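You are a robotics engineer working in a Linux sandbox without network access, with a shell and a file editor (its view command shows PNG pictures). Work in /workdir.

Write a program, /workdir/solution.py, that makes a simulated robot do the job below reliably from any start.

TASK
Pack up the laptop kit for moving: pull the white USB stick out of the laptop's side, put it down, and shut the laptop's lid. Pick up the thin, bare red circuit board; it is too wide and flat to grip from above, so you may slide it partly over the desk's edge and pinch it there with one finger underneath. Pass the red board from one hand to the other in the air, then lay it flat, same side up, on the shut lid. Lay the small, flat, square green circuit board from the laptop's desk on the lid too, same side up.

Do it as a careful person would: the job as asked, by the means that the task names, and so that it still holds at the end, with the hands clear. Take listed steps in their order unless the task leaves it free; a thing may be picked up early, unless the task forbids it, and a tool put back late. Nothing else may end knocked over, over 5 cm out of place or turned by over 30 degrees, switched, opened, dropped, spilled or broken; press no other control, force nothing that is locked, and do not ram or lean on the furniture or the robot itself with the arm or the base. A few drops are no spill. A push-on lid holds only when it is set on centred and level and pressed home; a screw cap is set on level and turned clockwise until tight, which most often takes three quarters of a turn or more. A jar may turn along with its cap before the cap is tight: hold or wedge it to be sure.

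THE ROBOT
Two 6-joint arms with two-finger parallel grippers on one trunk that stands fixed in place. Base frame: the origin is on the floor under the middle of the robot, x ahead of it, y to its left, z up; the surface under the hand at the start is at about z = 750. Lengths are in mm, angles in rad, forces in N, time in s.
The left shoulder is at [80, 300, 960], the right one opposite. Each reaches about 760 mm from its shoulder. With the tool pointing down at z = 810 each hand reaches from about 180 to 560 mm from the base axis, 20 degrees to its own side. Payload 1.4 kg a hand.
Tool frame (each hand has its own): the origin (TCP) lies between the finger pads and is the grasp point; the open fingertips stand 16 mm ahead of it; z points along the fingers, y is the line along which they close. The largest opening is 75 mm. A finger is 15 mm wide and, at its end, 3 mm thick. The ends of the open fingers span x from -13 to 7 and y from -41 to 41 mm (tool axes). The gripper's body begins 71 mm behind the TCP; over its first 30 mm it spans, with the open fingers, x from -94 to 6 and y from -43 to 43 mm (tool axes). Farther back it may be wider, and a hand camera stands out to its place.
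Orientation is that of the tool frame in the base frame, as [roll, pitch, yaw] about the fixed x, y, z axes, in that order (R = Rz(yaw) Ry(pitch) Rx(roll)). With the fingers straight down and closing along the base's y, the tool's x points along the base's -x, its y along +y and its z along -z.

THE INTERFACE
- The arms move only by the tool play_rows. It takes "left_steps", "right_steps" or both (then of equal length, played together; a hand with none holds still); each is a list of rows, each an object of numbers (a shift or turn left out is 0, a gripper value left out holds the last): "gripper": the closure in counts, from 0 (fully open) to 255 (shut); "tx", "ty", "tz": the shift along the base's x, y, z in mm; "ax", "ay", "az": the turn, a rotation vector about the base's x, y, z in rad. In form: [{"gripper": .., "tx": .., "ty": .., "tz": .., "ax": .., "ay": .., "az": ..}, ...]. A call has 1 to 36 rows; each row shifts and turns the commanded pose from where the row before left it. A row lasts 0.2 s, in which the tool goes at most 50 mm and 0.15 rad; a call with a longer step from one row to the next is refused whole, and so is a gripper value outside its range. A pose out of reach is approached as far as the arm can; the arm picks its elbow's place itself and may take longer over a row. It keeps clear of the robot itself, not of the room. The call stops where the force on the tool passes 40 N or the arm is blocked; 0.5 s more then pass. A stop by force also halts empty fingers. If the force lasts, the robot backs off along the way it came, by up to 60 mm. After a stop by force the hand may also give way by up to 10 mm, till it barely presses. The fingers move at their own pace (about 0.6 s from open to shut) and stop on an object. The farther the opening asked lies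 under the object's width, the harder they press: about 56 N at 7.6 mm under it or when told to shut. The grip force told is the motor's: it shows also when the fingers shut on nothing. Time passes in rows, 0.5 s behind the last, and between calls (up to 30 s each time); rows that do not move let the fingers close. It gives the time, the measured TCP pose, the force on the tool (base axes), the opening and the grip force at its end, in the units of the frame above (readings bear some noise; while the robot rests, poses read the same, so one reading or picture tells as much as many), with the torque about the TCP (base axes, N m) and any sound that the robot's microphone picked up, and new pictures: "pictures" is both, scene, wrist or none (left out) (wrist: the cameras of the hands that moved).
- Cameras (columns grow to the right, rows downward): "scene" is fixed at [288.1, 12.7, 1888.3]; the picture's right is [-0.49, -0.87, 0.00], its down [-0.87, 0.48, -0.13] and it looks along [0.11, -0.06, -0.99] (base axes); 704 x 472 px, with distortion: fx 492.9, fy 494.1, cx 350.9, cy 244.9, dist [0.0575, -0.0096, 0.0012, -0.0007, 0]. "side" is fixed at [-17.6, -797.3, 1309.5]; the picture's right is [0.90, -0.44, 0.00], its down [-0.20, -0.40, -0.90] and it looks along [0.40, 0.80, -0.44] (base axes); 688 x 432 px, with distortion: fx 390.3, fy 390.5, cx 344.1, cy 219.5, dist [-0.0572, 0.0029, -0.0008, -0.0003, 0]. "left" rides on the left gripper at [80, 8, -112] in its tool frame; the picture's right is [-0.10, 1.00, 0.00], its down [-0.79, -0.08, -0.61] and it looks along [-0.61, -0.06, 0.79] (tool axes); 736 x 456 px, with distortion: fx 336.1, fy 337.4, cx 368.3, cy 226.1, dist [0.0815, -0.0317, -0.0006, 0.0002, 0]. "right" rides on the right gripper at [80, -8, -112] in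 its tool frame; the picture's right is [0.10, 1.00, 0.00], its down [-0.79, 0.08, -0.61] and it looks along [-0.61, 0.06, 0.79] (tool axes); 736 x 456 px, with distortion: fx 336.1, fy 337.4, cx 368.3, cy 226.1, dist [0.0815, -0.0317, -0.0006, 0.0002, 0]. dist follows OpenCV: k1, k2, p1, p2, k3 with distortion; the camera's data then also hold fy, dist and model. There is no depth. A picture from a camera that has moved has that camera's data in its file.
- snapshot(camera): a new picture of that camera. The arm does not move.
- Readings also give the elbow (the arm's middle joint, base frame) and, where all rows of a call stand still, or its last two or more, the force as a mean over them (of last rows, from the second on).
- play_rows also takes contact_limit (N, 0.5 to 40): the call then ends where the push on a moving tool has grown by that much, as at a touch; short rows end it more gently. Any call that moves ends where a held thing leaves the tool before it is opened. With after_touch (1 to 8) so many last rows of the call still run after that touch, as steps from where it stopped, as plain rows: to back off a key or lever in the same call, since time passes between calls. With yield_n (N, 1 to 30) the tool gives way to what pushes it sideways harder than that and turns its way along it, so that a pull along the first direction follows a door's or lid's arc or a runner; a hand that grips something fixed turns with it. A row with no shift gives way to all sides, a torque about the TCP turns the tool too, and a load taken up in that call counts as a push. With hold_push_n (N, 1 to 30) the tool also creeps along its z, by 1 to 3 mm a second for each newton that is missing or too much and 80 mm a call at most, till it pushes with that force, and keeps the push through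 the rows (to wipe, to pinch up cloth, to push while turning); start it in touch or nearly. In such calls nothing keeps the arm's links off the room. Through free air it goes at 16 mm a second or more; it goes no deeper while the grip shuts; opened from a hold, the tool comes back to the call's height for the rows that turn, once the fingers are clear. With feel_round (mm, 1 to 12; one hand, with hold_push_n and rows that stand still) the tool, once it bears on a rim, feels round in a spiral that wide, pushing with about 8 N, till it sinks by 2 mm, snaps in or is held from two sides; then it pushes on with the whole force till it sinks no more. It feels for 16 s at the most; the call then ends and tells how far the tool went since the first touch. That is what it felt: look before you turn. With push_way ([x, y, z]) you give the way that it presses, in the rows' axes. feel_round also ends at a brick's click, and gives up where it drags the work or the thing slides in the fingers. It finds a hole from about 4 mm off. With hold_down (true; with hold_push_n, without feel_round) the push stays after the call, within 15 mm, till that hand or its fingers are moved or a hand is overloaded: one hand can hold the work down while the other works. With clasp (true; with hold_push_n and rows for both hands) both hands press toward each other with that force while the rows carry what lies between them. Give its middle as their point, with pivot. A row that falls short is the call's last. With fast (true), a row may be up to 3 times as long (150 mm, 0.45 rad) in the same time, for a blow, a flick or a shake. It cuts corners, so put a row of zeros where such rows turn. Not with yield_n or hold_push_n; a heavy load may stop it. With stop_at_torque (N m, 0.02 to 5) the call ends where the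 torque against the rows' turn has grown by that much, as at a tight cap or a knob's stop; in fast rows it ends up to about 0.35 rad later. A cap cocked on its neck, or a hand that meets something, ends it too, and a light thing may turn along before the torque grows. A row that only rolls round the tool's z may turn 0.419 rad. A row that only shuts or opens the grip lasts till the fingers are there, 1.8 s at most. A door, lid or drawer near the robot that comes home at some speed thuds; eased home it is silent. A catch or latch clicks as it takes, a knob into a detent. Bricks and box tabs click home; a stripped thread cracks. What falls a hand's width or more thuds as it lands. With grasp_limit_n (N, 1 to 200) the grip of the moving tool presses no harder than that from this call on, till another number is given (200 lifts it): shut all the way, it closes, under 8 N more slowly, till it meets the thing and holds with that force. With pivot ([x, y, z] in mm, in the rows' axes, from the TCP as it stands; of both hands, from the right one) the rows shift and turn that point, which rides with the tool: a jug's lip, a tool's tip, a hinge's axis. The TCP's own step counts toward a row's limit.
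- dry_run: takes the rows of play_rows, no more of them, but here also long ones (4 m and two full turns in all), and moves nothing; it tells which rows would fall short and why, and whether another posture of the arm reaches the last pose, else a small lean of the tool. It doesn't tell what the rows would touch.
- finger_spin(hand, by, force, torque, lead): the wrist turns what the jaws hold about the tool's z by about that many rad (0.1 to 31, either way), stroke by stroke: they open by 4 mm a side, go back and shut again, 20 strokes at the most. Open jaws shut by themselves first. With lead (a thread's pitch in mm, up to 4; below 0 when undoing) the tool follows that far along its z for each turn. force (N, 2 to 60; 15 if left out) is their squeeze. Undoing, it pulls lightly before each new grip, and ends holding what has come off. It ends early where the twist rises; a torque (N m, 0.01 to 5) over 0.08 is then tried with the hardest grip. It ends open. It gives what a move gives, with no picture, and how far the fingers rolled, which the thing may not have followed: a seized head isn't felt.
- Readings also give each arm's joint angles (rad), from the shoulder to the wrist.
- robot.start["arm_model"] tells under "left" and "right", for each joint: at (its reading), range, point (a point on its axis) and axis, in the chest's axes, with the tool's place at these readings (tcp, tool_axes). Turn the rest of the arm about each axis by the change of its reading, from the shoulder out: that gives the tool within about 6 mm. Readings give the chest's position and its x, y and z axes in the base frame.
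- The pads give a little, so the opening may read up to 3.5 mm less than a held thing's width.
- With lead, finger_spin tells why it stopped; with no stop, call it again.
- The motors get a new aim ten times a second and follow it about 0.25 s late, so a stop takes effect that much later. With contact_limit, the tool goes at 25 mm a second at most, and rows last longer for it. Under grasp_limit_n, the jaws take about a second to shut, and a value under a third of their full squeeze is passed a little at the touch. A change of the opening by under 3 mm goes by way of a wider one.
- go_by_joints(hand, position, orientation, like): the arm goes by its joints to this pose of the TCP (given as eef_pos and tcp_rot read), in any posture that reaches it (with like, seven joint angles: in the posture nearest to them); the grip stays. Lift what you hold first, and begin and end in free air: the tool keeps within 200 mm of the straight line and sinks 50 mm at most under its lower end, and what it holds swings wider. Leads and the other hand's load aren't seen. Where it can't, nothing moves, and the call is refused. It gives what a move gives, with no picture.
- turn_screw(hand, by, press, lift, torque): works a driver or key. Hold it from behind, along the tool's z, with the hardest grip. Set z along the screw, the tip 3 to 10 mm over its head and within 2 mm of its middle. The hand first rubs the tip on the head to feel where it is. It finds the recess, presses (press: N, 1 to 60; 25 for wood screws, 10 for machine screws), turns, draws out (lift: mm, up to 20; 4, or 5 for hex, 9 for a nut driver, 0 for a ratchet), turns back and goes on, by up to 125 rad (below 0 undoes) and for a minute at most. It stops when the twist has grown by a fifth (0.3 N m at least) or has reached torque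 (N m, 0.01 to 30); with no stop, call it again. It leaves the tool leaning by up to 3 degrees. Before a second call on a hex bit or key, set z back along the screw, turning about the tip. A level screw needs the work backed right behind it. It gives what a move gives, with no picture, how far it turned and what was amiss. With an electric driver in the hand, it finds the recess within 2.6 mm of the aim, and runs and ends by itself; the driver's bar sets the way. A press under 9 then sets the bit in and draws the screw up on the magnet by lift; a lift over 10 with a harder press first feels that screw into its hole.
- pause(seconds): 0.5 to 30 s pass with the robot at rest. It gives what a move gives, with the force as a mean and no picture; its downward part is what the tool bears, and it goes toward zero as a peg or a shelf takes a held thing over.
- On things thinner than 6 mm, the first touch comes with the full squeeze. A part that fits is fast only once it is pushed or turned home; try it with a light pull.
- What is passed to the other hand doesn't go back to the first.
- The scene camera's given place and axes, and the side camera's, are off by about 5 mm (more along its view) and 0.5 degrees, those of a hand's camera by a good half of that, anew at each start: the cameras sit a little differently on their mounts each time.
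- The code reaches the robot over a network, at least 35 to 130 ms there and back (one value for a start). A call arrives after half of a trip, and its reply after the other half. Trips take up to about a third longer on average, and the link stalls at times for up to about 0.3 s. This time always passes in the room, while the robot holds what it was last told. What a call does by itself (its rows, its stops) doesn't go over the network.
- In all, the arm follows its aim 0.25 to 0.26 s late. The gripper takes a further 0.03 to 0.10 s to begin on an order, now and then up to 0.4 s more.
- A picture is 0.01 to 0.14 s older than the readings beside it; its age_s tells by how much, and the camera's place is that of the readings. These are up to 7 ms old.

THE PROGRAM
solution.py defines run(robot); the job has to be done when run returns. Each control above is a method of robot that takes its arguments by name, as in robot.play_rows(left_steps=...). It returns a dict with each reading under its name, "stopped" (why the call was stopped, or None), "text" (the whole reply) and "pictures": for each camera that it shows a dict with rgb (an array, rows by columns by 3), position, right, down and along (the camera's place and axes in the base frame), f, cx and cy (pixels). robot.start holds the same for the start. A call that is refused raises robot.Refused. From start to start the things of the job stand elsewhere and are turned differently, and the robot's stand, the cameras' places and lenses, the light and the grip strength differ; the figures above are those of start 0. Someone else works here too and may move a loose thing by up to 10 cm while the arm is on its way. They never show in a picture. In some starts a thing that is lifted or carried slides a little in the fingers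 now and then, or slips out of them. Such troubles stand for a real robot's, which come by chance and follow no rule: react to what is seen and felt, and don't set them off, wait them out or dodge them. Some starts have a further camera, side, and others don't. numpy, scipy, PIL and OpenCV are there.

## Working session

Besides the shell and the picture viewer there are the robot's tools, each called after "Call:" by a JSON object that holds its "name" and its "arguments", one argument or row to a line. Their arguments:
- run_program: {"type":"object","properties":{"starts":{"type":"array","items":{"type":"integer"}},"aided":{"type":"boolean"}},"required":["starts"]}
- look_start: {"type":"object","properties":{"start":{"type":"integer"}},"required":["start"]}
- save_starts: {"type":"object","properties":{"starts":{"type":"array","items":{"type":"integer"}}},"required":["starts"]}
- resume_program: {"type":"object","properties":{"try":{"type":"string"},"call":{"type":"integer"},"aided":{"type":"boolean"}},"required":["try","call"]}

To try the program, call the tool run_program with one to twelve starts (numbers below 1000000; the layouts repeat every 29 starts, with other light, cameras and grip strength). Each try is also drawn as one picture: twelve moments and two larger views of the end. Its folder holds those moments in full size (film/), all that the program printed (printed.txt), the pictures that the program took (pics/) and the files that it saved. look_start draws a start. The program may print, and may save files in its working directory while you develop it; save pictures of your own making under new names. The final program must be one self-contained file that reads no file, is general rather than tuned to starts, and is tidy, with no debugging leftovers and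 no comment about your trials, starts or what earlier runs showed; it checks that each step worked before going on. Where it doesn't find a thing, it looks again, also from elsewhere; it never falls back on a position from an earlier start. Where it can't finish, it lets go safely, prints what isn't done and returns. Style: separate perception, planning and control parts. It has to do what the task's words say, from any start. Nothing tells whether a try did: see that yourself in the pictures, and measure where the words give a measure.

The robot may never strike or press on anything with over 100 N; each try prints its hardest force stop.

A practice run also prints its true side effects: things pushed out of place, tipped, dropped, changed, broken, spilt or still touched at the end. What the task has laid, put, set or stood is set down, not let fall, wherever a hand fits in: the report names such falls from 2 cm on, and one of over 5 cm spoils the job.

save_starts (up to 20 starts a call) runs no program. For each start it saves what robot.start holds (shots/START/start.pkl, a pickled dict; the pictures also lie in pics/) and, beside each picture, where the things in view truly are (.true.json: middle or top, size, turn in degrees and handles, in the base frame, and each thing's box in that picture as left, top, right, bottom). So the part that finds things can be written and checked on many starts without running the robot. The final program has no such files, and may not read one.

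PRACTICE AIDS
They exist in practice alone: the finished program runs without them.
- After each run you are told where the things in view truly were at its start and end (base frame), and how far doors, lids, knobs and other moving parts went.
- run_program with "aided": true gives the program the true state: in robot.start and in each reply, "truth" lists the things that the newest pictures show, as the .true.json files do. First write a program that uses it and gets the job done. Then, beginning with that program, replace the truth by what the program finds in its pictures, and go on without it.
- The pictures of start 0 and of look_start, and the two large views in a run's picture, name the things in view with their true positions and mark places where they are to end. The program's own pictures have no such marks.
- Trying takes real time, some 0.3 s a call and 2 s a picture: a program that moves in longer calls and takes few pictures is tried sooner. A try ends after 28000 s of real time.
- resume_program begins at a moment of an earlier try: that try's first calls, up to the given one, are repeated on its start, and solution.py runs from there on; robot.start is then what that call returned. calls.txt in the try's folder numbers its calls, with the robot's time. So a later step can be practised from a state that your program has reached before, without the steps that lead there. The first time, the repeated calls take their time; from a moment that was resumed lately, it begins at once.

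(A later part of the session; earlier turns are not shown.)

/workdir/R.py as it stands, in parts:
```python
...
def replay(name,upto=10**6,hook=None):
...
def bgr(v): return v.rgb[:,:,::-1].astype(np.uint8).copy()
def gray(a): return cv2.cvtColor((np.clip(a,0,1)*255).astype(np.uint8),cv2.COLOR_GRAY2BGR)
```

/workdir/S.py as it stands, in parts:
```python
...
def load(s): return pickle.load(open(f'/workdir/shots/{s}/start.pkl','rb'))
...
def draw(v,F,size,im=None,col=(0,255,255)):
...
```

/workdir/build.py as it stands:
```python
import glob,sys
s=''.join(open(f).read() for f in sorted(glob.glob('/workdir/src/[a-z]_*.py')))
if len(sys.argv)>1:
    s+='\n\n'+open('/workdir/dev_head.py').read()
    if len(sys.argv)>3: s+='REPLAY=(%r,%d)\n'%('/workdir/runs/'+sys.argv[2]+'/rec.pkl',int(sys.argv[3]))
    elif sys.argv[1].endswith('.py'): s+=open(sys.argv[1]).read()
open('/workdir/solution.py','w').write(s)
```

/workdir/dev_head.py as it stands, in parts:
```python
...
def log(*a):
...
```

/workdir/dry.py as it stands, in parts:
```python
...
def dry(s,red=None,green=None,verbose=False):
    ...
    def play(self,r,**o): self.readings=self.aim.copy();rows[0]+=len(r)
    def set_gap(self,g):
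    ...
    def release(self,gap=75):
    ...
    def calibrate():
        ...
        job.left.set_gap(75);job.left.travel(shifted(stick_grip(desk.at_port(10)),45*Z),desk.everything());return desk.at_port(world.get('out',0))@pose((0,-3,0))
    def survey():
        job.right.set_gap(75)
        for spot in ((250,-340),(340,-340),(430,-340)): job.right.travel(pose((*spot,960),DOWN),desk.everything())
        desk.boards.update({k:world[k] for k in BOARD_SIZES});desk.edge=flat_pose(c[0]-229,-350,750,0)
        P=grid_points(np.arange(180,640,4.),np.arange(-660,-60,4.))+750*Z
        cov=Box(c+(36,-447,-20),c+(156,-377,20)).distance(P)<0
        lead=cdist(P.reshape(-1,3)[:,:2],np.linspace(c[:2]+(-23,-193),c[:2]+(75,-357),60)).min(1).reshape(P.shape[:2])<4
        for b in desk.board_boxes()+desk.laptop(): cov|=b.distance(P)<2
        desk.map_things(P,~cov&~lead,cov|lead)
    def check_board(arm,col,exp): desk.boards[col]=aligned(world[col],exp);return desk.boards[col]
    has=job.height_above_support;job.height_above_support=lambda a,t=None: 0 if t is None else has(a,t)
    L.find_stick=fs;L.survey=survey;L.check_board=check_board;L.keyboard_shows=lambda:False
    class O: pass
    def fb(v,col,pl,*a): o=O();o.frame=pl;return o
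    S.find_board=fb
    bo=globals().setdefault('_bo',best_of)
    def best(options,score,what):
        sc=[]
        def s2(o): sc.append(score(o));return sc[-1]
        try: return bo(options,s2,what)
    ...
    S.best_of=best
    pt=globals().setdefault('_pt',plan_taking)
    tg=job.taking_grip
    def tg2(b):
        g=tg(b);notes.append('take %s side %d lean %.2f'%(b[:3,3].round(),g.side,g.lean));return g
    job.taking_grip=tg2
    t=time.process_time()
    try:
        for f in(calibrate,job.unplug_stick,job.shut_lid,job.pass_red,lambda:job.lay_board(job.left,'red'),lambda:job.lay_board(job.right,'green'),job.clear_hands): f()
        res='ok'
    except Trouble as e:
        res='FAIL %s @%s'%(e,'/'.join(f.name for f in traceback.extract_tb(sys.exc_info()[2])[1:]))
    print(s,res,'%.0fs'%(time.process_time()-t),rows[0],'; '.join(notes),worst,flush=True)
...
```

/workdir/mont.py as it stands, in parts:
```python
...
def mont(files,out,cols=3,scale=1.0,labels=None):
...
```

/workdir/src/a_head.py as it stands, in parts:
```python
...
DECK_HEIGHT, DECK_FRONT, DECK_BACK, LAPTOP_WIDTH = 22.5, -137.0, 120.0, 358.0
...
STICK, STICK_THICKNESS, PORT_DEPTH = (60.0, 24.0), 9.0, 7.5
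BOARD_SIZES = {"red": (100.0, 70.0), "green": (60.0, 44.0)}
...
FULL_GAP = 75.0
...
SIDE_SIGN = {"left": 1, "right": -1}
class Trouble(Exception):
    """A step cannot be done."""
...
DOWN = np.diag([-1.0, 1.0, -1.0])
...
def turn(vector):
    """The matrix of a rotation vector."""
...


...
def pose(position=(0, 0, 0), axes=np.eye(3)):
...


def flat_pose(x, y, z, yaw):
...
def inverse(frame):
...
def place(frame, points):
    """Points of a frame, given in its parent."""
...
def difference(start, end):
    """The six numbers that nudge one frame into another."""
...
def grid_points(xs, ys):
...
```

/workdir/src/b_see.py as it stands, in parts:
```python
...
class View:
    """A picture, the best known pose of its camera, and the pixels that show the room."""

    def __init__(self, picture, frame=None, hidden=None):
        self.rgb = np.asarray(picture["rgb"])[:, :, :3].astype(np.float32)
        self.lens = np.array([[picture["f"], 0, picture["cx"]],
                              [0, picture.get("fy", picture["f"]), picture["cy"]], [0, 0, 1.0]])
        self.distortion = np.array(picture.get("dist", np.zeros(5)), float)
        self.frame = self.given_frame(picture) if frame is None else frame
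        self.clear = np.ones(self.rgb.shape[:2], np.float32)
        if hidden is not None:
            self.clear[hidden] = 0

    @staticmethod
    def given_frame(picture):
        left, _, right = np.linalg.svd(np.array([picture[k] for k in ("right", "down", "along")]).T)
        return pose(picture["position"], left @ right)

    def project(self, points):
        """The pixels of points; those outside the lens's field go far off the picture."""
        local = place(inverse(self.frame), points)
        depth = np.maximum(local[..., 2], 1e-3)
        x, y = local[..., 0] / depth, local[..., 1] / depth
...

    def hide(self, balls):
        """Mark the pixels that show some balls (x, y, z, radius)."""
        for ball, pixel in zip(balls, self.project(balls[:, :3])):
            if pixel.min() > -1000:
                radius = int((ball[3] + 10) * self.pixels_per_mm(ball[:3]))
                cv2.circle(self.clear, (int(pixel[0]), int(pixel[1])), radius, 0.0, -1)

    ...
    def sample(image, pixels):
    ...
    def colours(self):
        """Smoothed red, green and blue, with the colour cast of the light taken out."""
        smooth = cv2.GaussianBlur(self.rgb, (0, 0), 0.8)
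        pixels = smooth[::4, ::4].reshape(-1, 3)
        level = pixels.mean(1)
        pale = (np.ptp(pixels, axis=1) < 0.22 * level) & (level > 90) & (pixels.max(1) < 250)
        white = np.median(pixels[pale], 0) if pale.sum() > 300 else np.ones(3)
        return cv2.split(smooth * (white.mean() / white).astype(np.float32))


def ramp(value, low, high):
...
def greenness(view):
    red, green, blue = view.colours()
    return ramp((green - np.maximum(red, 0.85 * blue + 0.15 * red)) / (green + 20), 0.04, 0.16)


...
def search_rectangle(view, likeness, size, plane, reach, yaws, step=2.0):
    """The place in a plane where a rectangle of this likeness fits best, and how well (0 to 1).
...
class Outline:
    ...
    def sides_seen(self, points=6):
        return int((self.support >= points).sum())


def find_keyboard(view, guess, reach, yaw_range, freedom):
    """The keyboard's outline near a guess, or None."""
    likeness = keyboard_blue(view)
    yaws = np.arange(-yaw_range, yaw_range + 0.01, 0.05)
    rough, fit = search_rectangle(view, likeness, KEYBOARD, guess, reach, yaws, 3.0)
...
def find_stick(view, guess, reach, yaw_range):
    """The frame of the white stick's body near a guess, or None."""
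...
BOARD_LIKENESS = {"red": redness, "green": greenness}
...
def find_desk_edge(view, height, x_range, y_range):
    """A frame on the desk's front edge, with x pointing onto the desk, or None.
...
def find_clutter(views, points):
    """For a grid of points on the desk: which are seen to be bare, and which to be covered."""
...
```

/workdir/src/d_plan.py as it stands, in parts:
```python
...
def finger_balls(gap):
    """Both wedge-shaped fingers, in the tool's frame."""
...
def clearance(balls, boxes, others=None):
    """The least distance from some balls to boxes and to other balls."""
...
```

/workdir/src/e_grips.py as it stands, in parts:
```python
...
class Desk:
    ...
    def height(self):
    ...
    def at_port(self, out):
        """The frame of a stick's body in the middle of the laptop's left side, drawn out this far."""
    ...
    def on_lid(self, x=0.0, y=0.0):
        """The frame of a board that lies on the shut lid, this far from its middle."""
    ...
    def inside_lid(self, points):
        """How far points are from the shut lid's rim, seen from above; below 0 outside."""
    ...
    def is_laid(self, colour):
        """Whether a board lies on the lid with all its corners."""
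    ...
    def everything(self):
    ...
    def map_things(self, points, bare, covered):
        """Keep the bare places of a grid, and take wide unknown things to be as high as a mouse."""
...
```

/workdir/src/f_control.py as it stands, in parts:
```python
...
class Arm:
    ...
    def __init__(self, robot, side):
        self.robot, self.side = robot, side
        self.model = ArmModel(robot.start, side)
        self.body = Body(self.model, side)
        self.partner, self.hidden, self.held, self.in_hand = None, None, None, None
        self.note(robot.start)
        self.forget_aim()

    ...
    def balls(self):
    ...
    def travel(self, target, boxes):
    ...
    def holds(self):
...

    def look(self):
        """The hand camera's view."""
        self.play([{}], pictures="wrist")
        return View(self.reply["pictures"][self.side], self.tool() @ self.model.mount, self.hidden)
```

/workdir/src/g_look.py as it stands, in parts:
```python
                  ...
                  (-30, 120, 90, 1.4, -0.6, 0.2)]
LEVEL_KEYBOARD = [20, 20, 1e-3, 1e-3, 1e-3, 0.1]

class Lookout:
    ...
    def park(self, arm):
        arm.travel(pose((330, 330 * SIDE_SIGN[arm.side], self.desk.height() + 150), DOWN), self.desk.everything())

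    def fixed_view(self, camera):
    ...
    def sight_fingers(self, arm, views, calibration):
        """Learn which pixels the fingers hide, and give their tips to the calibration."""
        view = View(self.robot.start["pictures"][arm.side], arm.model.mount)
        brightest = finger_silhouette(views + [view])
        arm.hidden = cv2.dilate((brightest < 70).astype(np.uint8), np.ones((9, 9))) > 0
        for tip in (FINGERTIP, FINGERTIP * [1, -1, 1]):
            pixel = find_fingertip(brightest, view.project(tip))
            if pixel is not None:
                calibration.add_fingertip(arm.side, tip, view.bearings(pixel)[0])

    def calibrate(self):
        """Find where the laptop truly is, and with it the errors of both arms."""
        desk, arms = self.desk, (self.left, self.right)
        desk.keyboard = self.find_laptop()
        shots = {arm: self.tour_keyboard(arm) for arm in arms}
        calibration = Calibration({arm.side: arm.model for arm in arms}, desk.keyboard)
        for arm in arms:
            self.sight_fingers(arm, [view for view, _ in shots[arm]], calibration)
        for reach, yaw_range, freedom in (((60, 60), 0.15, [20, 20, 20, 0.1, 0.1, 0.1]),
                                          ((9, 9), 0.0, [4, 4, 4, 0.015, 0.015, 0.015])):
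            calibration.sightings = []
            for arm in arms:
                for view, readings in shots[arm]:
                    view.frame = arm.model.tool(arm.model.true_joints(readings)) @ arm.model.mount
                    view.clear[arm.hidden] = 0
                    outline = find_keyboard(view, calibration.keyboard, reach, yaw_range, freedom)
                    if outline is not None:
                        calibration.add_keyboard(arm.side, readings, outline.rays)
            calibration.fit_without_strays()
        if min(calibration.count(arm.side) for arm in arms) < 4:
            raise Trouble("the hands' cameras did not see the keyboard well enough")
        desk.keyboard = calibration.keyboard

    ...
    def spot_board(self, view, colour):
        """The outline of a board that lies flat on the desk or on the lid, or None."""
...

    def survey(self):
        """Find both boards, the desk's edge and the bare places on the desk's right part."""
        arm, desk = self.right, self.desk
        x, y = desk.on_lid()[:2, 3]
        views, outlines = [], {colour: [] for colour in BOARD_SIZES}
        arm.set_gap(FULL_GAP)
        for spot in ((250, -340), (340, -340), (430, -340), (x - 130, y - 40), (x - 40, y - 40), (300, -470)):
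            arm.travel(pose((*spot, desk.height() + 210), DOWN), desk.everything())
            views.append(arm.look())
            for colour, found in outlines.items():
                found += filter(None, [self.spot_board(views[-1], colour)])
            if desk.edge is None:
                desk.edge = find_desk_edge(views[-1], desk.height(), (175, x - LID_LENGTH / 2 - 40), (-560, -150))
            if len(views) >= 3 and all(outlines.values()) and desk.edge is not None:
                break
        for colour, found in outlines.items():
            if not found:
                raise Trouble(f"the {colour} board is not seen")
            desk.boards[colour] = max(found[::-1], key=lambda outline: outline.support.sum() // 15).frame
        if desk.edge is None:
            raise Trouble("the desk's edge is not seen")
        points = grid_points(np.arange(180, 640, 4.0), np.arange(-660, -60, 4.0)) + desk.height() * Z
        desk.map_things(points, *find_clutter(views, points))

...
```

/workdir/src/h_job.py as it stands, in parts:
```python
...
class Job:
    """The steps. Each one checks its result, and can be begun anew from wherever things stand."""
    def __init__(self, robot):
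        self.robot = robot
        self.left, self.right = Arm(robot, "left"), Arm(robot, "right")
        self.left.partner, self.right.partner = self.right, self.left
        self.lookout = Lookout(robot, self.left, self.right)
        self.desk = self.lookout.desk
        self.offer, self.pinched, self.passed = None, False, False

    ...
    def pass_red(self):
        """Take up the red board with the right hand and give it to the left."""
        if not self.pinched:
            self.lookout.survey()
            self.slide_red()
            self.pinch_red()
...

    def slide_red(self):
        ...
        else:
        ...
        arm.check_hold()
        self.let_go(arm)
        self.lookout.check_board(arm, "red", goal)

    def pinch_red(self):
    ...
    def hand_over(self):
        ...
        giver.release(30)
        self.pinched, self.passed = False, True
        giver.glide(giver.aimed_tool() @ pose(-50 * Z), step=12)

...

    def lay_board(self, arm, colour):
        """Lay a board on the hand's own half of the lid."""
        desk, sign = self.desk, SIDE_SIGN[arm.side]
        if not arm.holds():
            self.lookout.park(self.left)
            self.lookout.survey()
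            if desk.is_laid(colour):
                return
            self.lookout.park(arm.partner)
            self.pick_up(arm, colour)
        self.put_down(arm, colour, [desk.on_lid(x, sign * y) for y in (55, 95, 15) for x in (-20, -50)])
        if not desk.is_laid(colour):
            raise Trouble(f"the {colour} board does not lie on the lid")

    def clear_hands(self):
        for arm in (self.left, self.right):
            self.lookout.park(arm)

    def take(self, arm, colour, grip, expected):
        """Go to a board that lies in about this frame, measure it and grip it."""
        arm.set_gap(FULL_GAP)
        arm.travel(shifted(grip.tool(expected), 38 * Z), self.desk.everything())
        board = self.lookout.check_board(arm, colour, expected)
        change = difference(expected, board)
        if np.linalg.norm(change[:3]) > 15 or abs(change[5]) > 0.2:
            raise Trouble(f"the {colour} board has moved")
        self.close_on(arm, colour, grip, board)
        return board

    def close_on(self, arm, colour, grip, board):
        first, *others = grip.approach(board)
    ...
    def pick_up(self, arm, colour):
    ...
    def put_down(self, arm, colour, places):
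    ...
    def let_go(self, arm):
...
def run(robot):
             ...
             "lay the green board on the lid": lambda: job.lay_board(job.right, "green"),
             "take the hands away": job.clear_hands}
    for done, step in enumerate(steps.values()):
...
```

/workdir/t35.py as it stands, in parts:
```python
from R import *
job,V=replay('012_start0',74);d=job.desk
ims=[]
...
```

View /workdir/v/a.png

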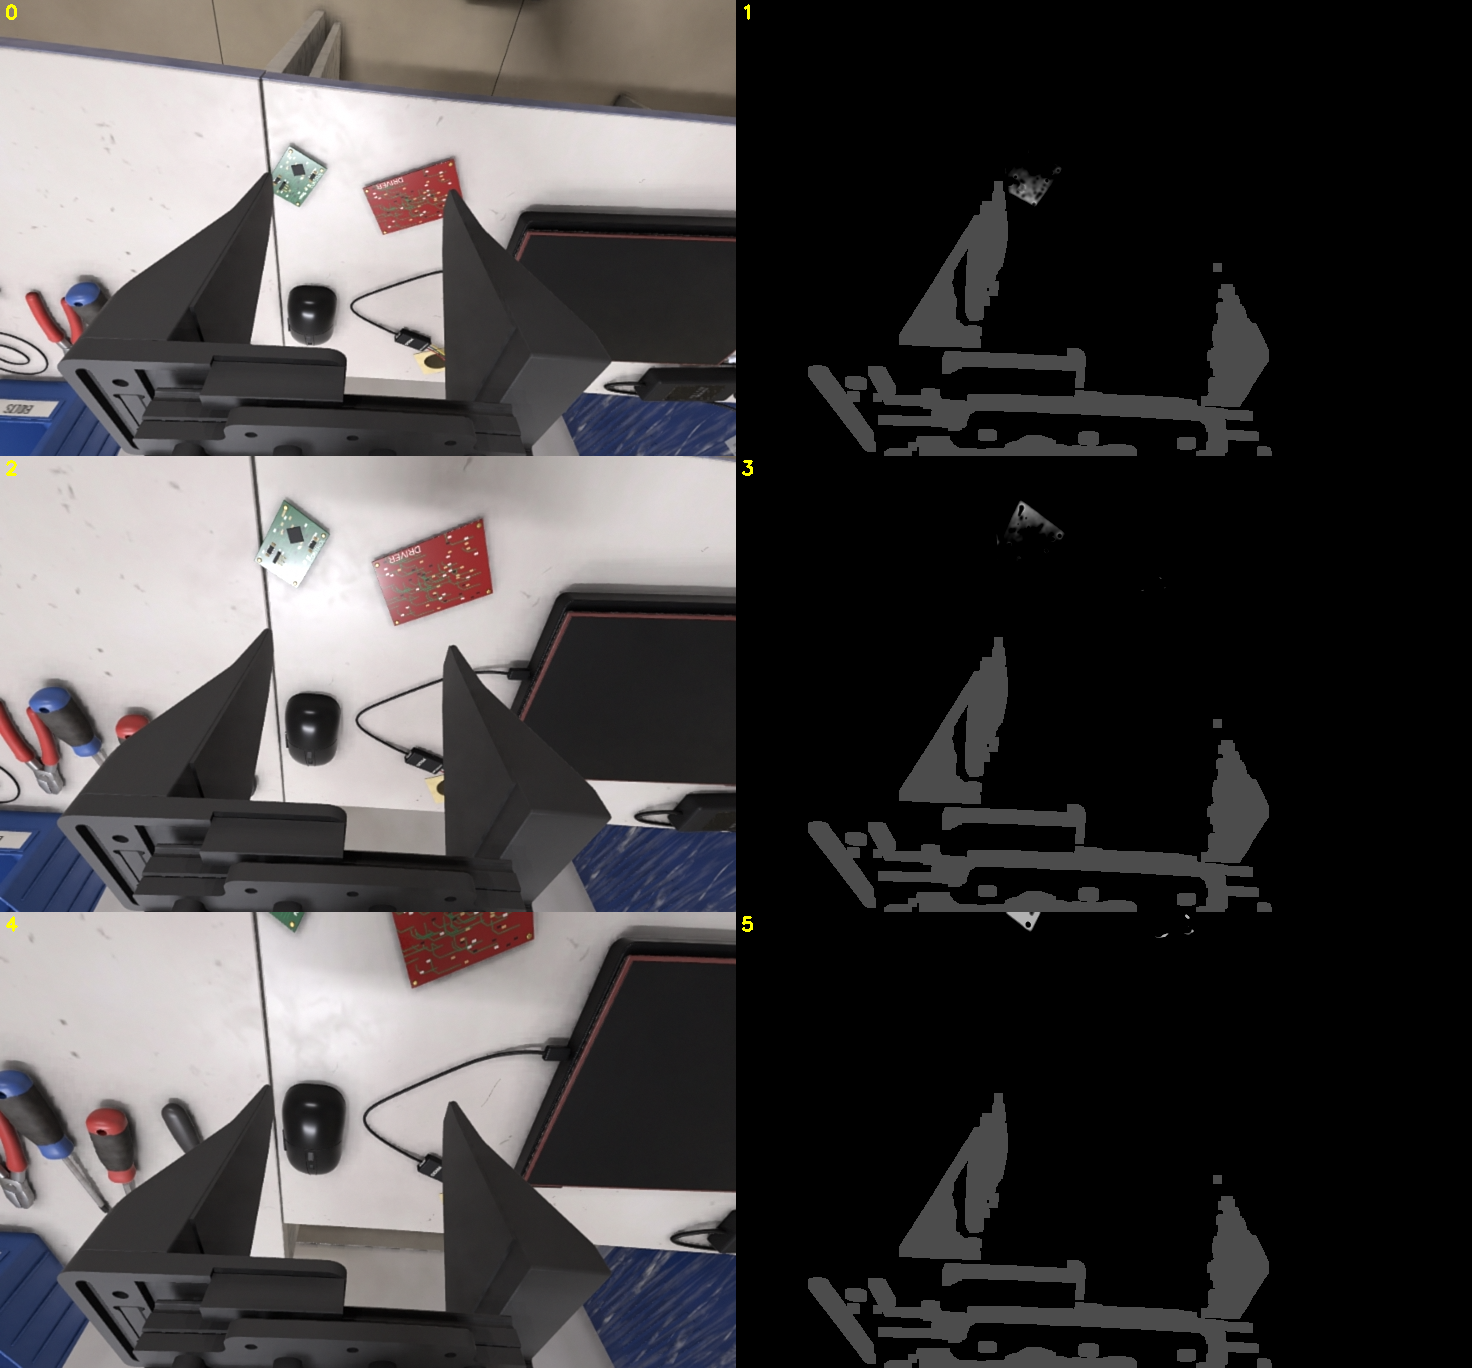

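```bash
cd /workdir && cat > t36.py <<'E'
from R import *
job,V=replay('012_start0',74);d=job.desk
G=flat_pose(359,-404,755,np.radians(150))
ims=[]
for k in(70,72):
    v=V[k];C=cv2.merge(v.colours())
    p=v.project(place(G,grid_points(np.arange(-25,26,10.),np.arange(-15,16,10.))));c=v.sample(C,p).reshape(-1,3);print(c.round().astype(int).tolist())
    r,g,b=v.colours()
    ims+=[gray((g-r)/40+.3),gray((g-(r+b)/2)/30+.3)]
    p=v.project(grid_points(np.arange(280,480,8.),np.arange(-600,-470,8.))+750*Z);c=v.sample(C,p).reshape(-1,3);print('desk',c.mean(0),(c[:,1]-c[:,0]).std())
    px=v.project(G[:3,3]).astype(int);cv2.imwrite(f'v/g{k}.png',cv2.resize(bgr(v)[max(px[1]-60,0):px[1]+60,px[0]-60:px[0]+60],None,fx=4,fy=4))
v=V[72];im=bgr(v);T=v.frame@inverse(job.right.model.mount)
for bl in(finger_balls(75),job.right.body.palm):
    for p in v.project(place(T,bl[:,:3])): 
        if p.min()>-1000: cv2.circle(im,tuple(p.astype(int)),2,(0,255,255),-1)
mont(ims+[im,cv2.imread('v/g72.png')[:456]],'v/a.png',2,1)
E
python3 t36.py
```

```text
Trouble: there is no clear way for the right hand.
[[143, 162, 135], [114, 154, 135], [132, 166, 150], [70, 80, 74], [206, 231, 220], [119, 155, 139], [143, 160, 133], [96, 100, 94], [176, 205, 191], [133, 166, 154], [143, 175, 163], [148, 162, 144], [168, 191, 174], [200, 221, 209], [104, 122, 119], [183, 208, 198], [156, 171, 169], [162, 185, 182], [74, 76, 80], [197, 220, 215], [192, 209, 193], [187, 215, 210], [201, 226, 225], [216, 239, 238]]
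desk [210.56 211.12 211.75] 1.2599281
[[244, 251, 250], [249, 257, 258], [249, 257, 258], [228, 243, 243], [249, 257, 259], [247, 257, 259], [140, 146, 140], [106, 111, 111], [241, 255, 257], [211, 234, 236], [188, 212, 211], [156, 166, 152], [206, 227, 225], [233, 247, 247], [158, 181, 178], [155, 182, 174], [86, 93, 94], [139, 158, 156], [67, 70, 72], [161, 183, 166], [149, 173, 161], [135, 169, 157], [122, 156, 143], [112, 147, 127]]
desk [185.02 185.25 185.73] 1.4585497
```

View /workdir/v/a.png

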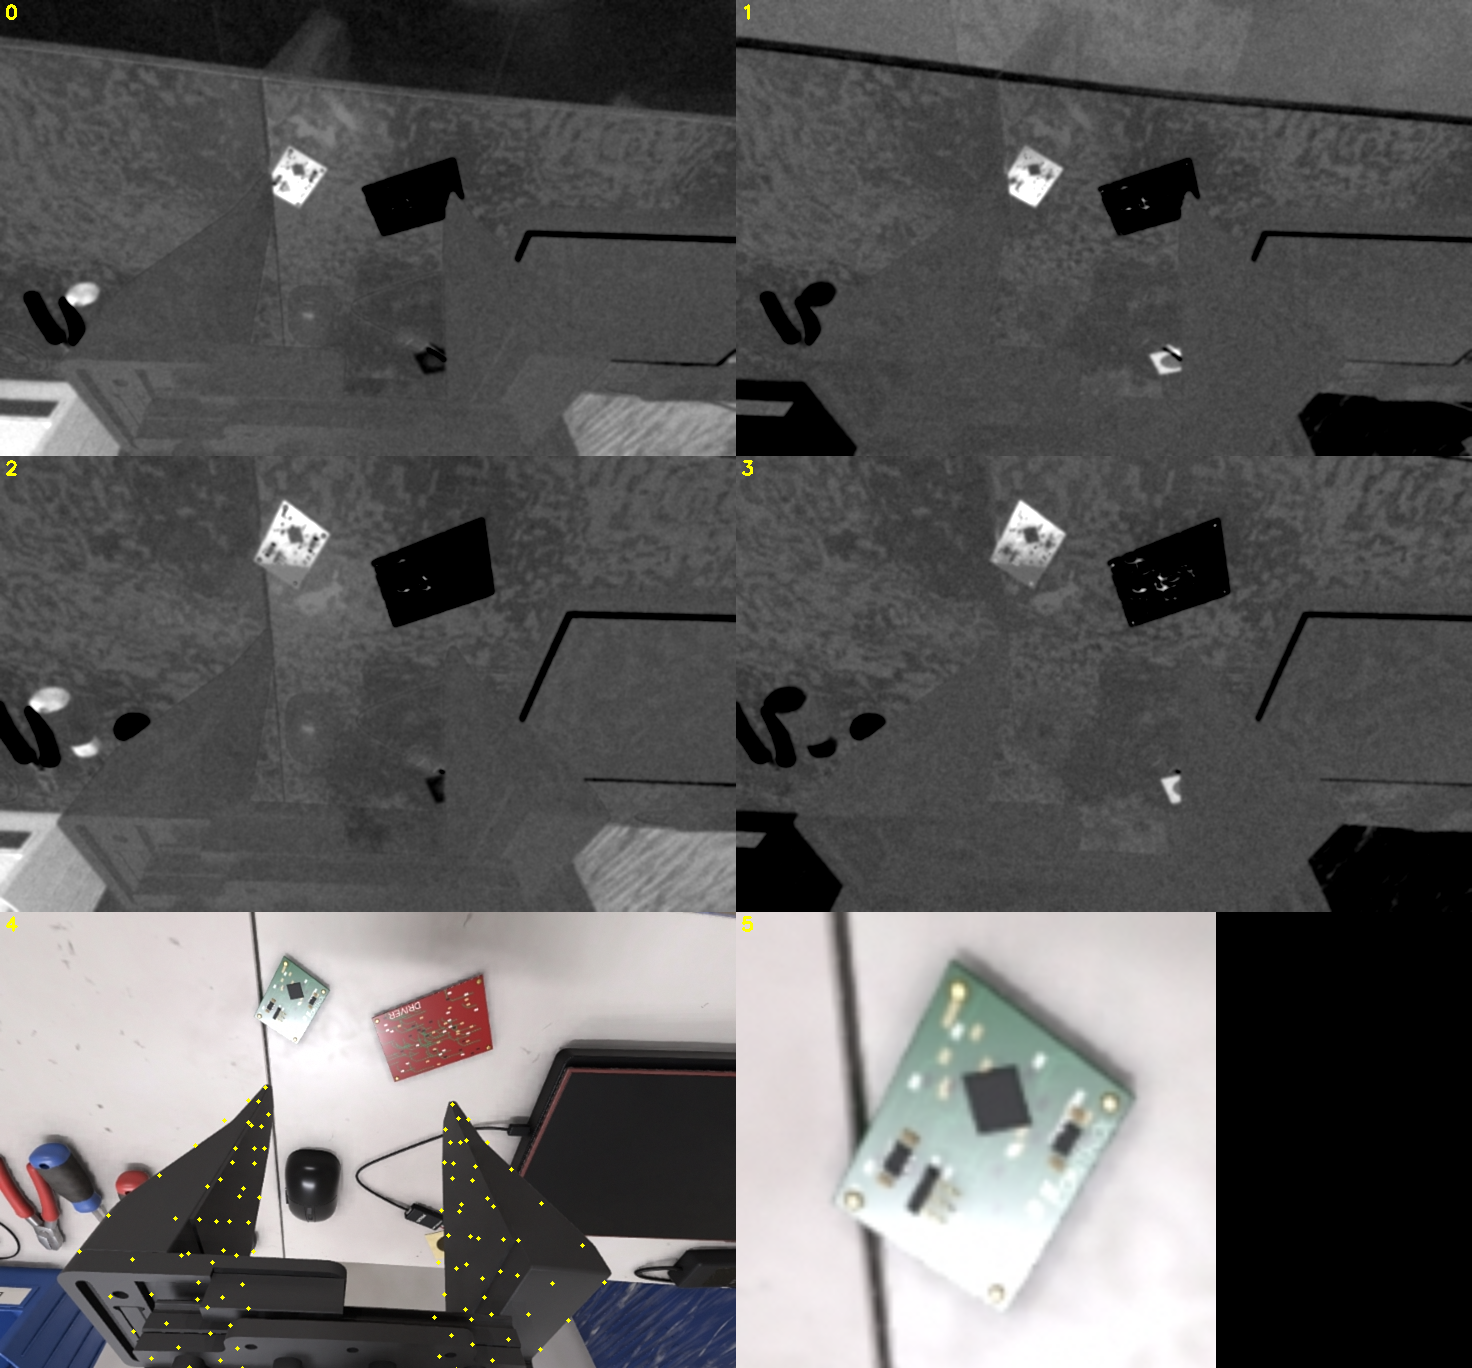

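```bash
cd /workdir && python3 - <<'E'
p='/workdir/src/b_see.py';s=open(p).read()
s=s.replace("def __init__(self, picture, frame=None, hidden=None):","def __init__(self, picture, frame=None):")
s=s.replace('''        if hidden is not None:
            self.clear[hidden] = 0
''','')
a=s.index("    def hide(self");b=s.index("    @staticmethod\n    def sample")
s=s[:a]+'''    def hide(self, points):
        """Mark the pixels that show the hull of some points."""
        pixels = self.project(points)
        hull = cv2.convexHull(pixels[pixels.min(1) > -1000].astype(np.int32))
        cv2.fillConvexPoly(self.clear, hull, 0.0)
        cv2.polylines(self.clear, [hull], True, 0.0, 13)

'''+s[b:]
s=s.replace('''        white = np.median(pixels[pale], 0) if pale.sum() > 300 else np.ones(3)
''','''        white = np.ones(3)
        if pale.sum() > 300:
            white = np.median(pixels[pale & (level >= np.percentile(level[pale], 60))], 0)
''')
s=s.replace("    return ramp((green - np.maximum(red, 0.85 * blue + 0.15 * red)) / (green + 20), 0.04, 0.16)","    return ramp(green - red, 6, 18) * ramp(green - blue, -18, -6)")
open(p,'w').write(s)
p='/workdir/src/f_control.py';s=open(p).read()
s=s.replace("self.partner, self.hidden, self.held, self.in_hand = None, None, None, None","self.partner, self.held, self.in_hand = None, None, None")
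a=s.index("    def look(self):")
s=s[:a]+'''    def look(self):
        """The hand camera's view, without the hand's own parts."""
        self.play([{}], pictures="wrist")
        tool, fingers, roots = self.tool(), self.body.fingers[:, :3], finger_balls(FULL_GAP)[:, :3]
        view = View(self.reply["pictures"][self.side], tool @ self.model.mount)
        roots = roots[roots[:, 2] == roots[:, 2].min()]
        for part in (fingers[fingers[:, 1] > 0], fingers[fingers[:, 1] < 0], np.vstack([roots, roots - 35 * Z])):
            view.hide(place(tool, part))
        return view
'''
open(p,'w').write(s)
p='/workdir/src/g_look.py';s=open(p).read()
s=s.replace('''        """Learn which pixels the fingers hide, and give their tips to the calibration."""
''','''        """Give the calibration the fingertips as the hand's camera sees them."""
''').replace("        arm.hidden = cv2.dilate((brightest < 70).astype(np.uint8), np.ones((9, 9))) > 0\n","").replace("                    view.clear[arm.hidden] = 0\n","")
s=s.replace('''LEVEL_KEYBOARD =''','''# Places for the right hand from which its camera sees the desk's right part, and further ones,
# which take in the lid too: the tool's x and y, its heading and its forward lean.
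DESK_VIEWS = [(250, -340, 0, 0), (335, -340, 0, 0), (400, -340, 0, 0.15)]
FURTHER_VIEWS = [(340, -150, 0.9, 0.45), (410, -200, 1.3, 0.45), (320, -470, 0.4, 0), (320, -230, -0.4, 0)]
LEVEL_KEYBOARD =''')
a=s.index("    def survey(self");b=s.index("    def check_board(")
s=s[:a]+'''    def survey(self, *wanted):
        """Find the boards, the desk's edge and the bare places on the desk's right part."""
        arm, desk = self.right, self.desk
        views, outlines = [], {}
        arm.set_gap(FULL_GAP)
        for x, y, heading, lean in DESK_VIEWS + FURTHER_VIEWS:
            axes = turn(heading * Z) @ turn(-lean * Y) @ DOWN
            arm.travel(pose((x, y, desk.height() + 205), axes), desk.everything())
            views.append(arm.look())
            for colour in BOARD_SIZES:
                outline = self.spot_board(views[-1], colour)
                if outline is not None and outline.outweighs(outlines.get(colour)):
                    outlines[colour], desk.boards[colour] = outline, outline.frame
            if desk.edge is None:
                front = desk.keyboard[0, 3] + DECK_FRONT
                desk.edge = find_desk_edge(views[-1], desk.height(), (175, front - 30), (-560, -150))
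            missing = [f"the {colour} board" for colour in wanted if colour not in outlines]
            missing += ["the desk's edge"] * (desk.edge is None)
            if len(views) >= len(DESK_VIEWS) and not missing:
                points = grid_points(np.arange(180, 640, 4.0), np.arange(-660, -60, 4.0)) + desk.height() * Z
                desk.map_things(points, *find_clutter(views, points))
                return
        raise Trouble(f"{missing[0]} is not seen")

    def still_there(self, colour):
        """Whether the scene camera shows a board where it was last seen."""
        view, board = self.fixed_view("scene"), self.desk.boards[colour]
        return search_rectangle(view, BOARD_LIKENESS[colour](view), BOARD_SIZES[colour], board, (20, 20), [0])[1] > 0.3

'''+s[b:]
open(p,'w').write(s)
p='/workdir/src/b_see.py';s=open(p).read()
s=s.replace('''        return int((self.support >= points).sum())
''','''        return int((self.support >= points).sum())

    def outweighs(self, earlier):
        """Whether to believe this outline rather than an earlier one of the same thing."""
        return (earlier is None or self.support.sum() >= earlier.support.sum()
                or np.linalg.norm(self.frame[:3, 3] - earlier.frame[:3, 3]) > 15)
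''')
open(p,'w').write(s)
p='/workdir/src/h_job.py';s=open(p).read()
s=s.replace('''            self.lookout.survey()
            self.slide_red()''','''            self.lookout.survey("red", "green")
            self.slide_red()''')
s=s.replace("self.offer, self.pinched, self.passed = None, False, False","self.offer, self.pinched = None, False")
s=s.replace("self.pinched, self.passed = False, True","self.pinched = False")
a=s.index("    def lay_board(self");b=s.index("    def take(self")
s=s[:a]+'''    def lay_board(self, arm, colour):
        """Lay a board on the hand's own half of the lid."""
        desk, sign = self.desk, SIDE_SIGN[arm.side]
        if not arm.holds() and not self.pinched:
            self.lookout.park(self.left)
            self.lookout.survey(colour)
            if desk.is_laid(colour):
                return
            if colour == "green" or desk.inside_lid(desk.boards[colour][:3, 3]) > 0:
                self.lookout.park(arm.partner)
                self.pick_up(arm, colour)
        if not arm.holds():
            self.pass_red()
        self.put_down(arm, colour, [desk.on_lid(x, sign * y) for y in (55, 100, 15) for x in (-15, -45)])
        if not desk.is_laid(colour):
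            raise Trouble(f"the {colour} board does not lie on the lid")

    def finish(self):
        """Take the hands away, and see that both boards have stayed on the lid."""
        for arm, colour in ((self.left, "red"), (self.right, "green")):
            self.park_hands()
            if colour not in self.desk.boards or not (self.desk.is_laid(colour) and self.lookout.still_there(colour)):
                self.lay_board(arm, colour)
                self.park_hands()

    def park_hands(self):
        for arm in (self.left, self.right):
            self.lookout.park(arm)

'''+s[b:]
s=s.replace('''                self.let_go(arm)
                self.lookout.park(arm)
''','''                if clearance(arm.balls(), self.desk.everything(), arm.partner.balls()) < 25:
                    self.let_go(arm)
                arm.release()
                self.lookout.park(arm)
''')
s=s.replace('"take the hands away": job.clear_hands','"take the hands away": job.finish')
open(p,'w').write(s)
p='/workdir/src/g_look.py';s=open(p).read()
s=s.replace('''        arm.travel(pose((330, 330 * SIDE_SIGN[arm.side], self.desk.height() + 150), DOWN), self.desk.everything())
''','''        target = pose((330, 330 * SIDE_SIGN[arm.side], self.desk.height() + 150), DOWN)
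        if abs(difference(arm.tool(), target) / np.repeat([10, 0.1], 3)).max() > 1:
            arm.travel(target, self.desk.everything())
''')
open(p,'w').write(s)
p='/workdir/dry.py';s=open(p).read()
s=s.replace("def survey():","def survey(*a):").replace("job.clear_hands","job.finish").replace("L.find_stick=fs;","L.still_there=lambda c:True;L.find_stick=fs;")
s=s.replace("for spot in ((250,-340),(340,-340),(430,-340)): job.right.travel(pose((*spot,960),DOWN),desk.everything())","for x,y,h,l in DESK_VIEWS+FURTHER_VIEWS*(s%3==0): job.right.travel(pose((x,y,955),turn(h*Z)@turn(-l*Y)@DOWN),desk.everything())")
open(p,'w').write(s)
E
export OMP_NUM_THREADS=1 OPENBLAS_NUM_THREADS=1; python3 dry.py 0 | cut -c1-60,330-; cat > t35.py <<'E'
from R import *
job,V=replay('012_start0',74);d=job.desk
ims=[]
for k in(70,72,74):
    v=V[k];L=greenness(v)
    for c in('red','green'):
        o=job.lookout.spot_board(v,c);print(c,None if o is None else (o.frame[:3,3],o.support))
ims+=[bgr(v),gray(L*.7+.3*(1-v.clear))]
P=grid_points(np.arange(180, 640, 4.0), np.arange(-660, -60, 4.0)) + d.height() * Z
bare,cov=find_clutter([V[k] for k in(70,72,74)],P)
ims.append(cv2.resize(gray(bare*1.+cov*.4)[::-1,::-1],None,fx=4,fy=4,interpolation=0))
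print([(inverse(b.to_box)[:2,3].round().tolist(),b.half[:2].round().tolist()) for b in d.clutter])
mont(ims,'v/a.png',2,.8)
E
python3 t35.py
```

```text
0 ok 8s 901 shut lid 12/0; pinch red 19/10; slide red 24/0; )}
Trouble: the left hand does not hold the white stick.
Trouble: 'left'.
Trouble: 'left'.
Trouble: 'left'.
diverged 67 snapshot play_rowsTraceback (most recent call last):
  File "/workdir/t35.py", line 5, in <module>
    v=V[k];L=greenness(v)
      ~^^^
KeyError: 70
```

View /workdir/v/a.png

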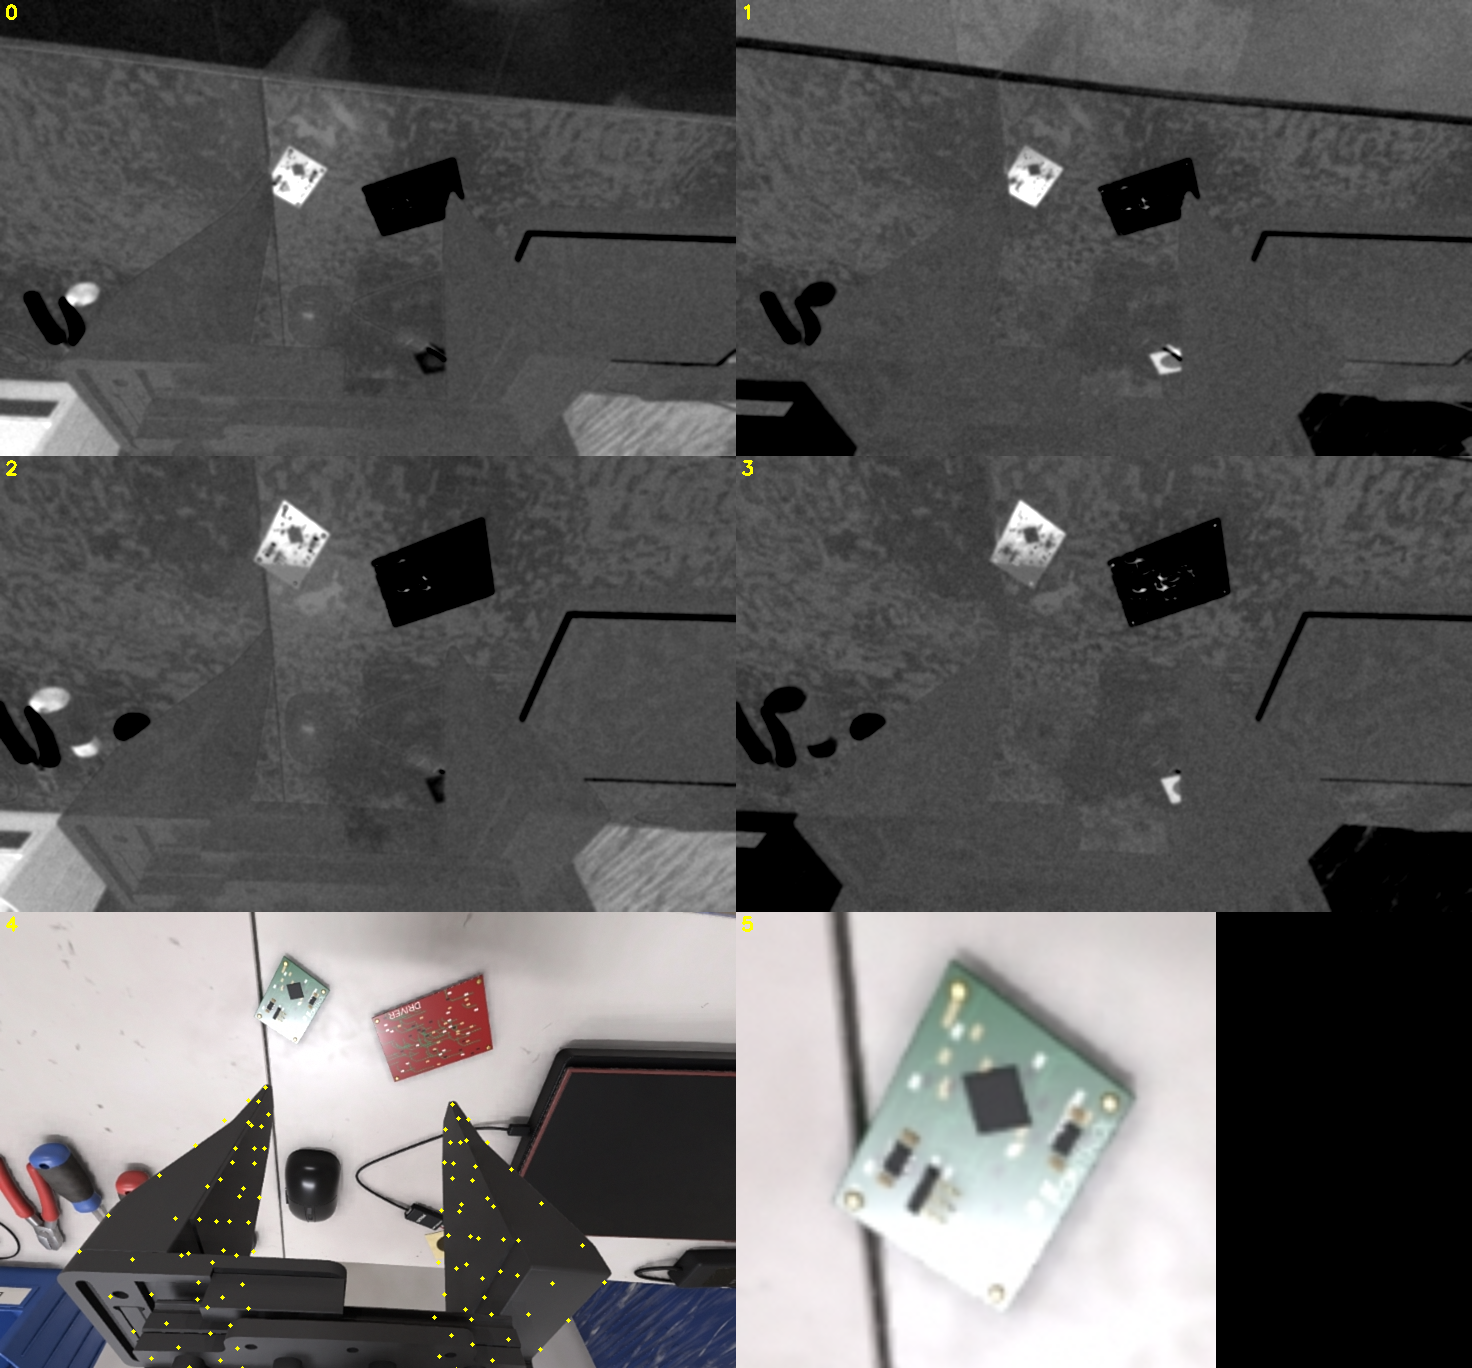

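```bash
cd /workdir && cat >> R.py <<'E'
def views_of(name):
    """The calibrated job, and the hand views of all later calls of a try."""
    rec=pickle.load(open(f'/workdir/runs/{name}/rec.pkl','rb'));calls=rec['calls']
    class Rb:
        start=rec['start'];Refused=KeyError;k=0
        def __getattr__(s,n):
            def call(**kw): s.k+=1;return calls[s.k-1][2]
            return call
    rb=Rb();job=Job(rb);job.lookout.calibrate();V={}
    for k in range(rb.k,len(calls)):
        n,kw,r=calls[k]
        if n=='play_rows' and kw.get('pictures')=='wrist':
            a=job.left if 'left_steps' in kw else job.right;rb.k=k;v=a.look();v.reply=r;v.side=a.side;v.tool=a.tool();V[k+1]=v
    job.calls=calls
    return job,V
E
cat > t35.py <<'E'
from R import *
job,V=views_of('012_start0');d=job.desk;d.lid_angles=[0];print(d.keyboard[:3,3])
ims=[]
for k in(70,72,74):
    v=V[k];L=greenness(v)
    for c in('red','green'):
        o=job.lookout.spot_board(v,c);print(c,None if o is None else (o.frame[:3,3],o.support))
        if o: d.boards[c]=o.frame
ims+=[bgr(v),gray(L*.7+.3*(1-v.clear))]
d.edge=find_desk_edge(V[70],d.height(),(175,335),(-560,-150));print(d.edge[:3,3])
P=grid_points(np.arange(180, 640, 4.0), np.arange(-660, -60, 4.0)) + d.height() * Z
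bare,cov=find_clutter([V[k] for k in(70,72,74)],P);d.map_things(P,bare,cov)
ims.append(cv2.resize(gray(bare*1.+cov*.4)[::-1,::-1],None,fx=4,fy=4,interpolation=0))
ims.append(draw(V[38],find_stick(V[38],d.at_port(30),(45,90),.5),STICK))
print([(inverse(b.to_box)[:2,3].round().tolist(),b.half[:2].round().tolist()) for b in d.clutter])
mont(ims,'v/b.png',2,.8)
E
python3 t35.py
```

```text
[504.31  38.4  773.29]
red (array([ 370.49, -272.89,  755.39]), array([16, 12,  1, 24]))
green (array([ 357.94, -405.22,  755.38]), array([24, 23, 10, 15]))
red (array([ 371.25, -271.49,  755.4 ]), array([24, 24,  0, 24]))
green (array([ 358.52, -404.22,  755.36]), array([23, 21, 17, 19]))
red (array([ 372.24, -271.42,  755.38]), array([24,  6,  0, 20]))
green None
[ 263.   -355.    750.79]
[([584.0, -388.0], [52.0, 32.0]), ([612.0, -612.0], [24.0, 24.0]), ([626.0, -228.0], [10.0, 24.0])]
```

View /workdir/v/b.png

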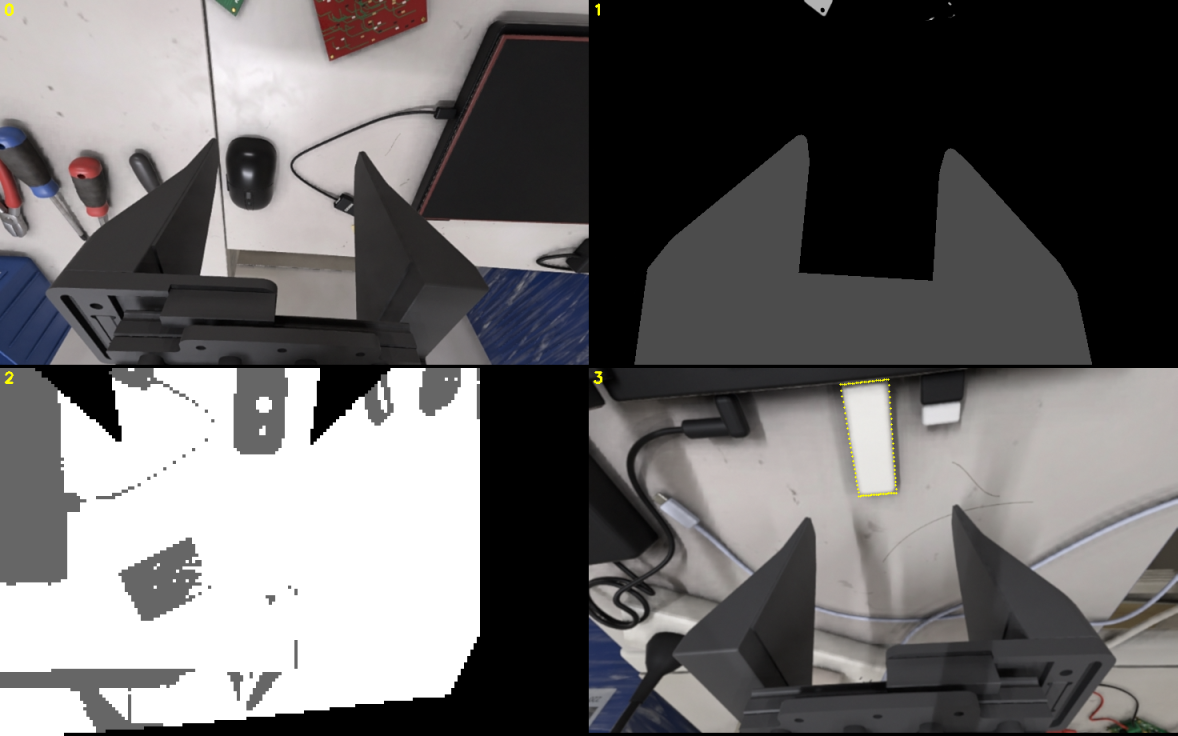

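```bash
cd /workdir && python3 build.py dev && cat > L.sh <<'E'
#!/bin/bash
# short log of a try
grep -v "tour_keyboard\|truth laptop lid\|/settle \|set_gap tool.*gap 7[45]" runs/$1/log.txt | sed 's/_run_code\///; s/  */ /g' | cut -c1-${2:-170}
E
chmod +x L.sh
```

```text
(no output)
```

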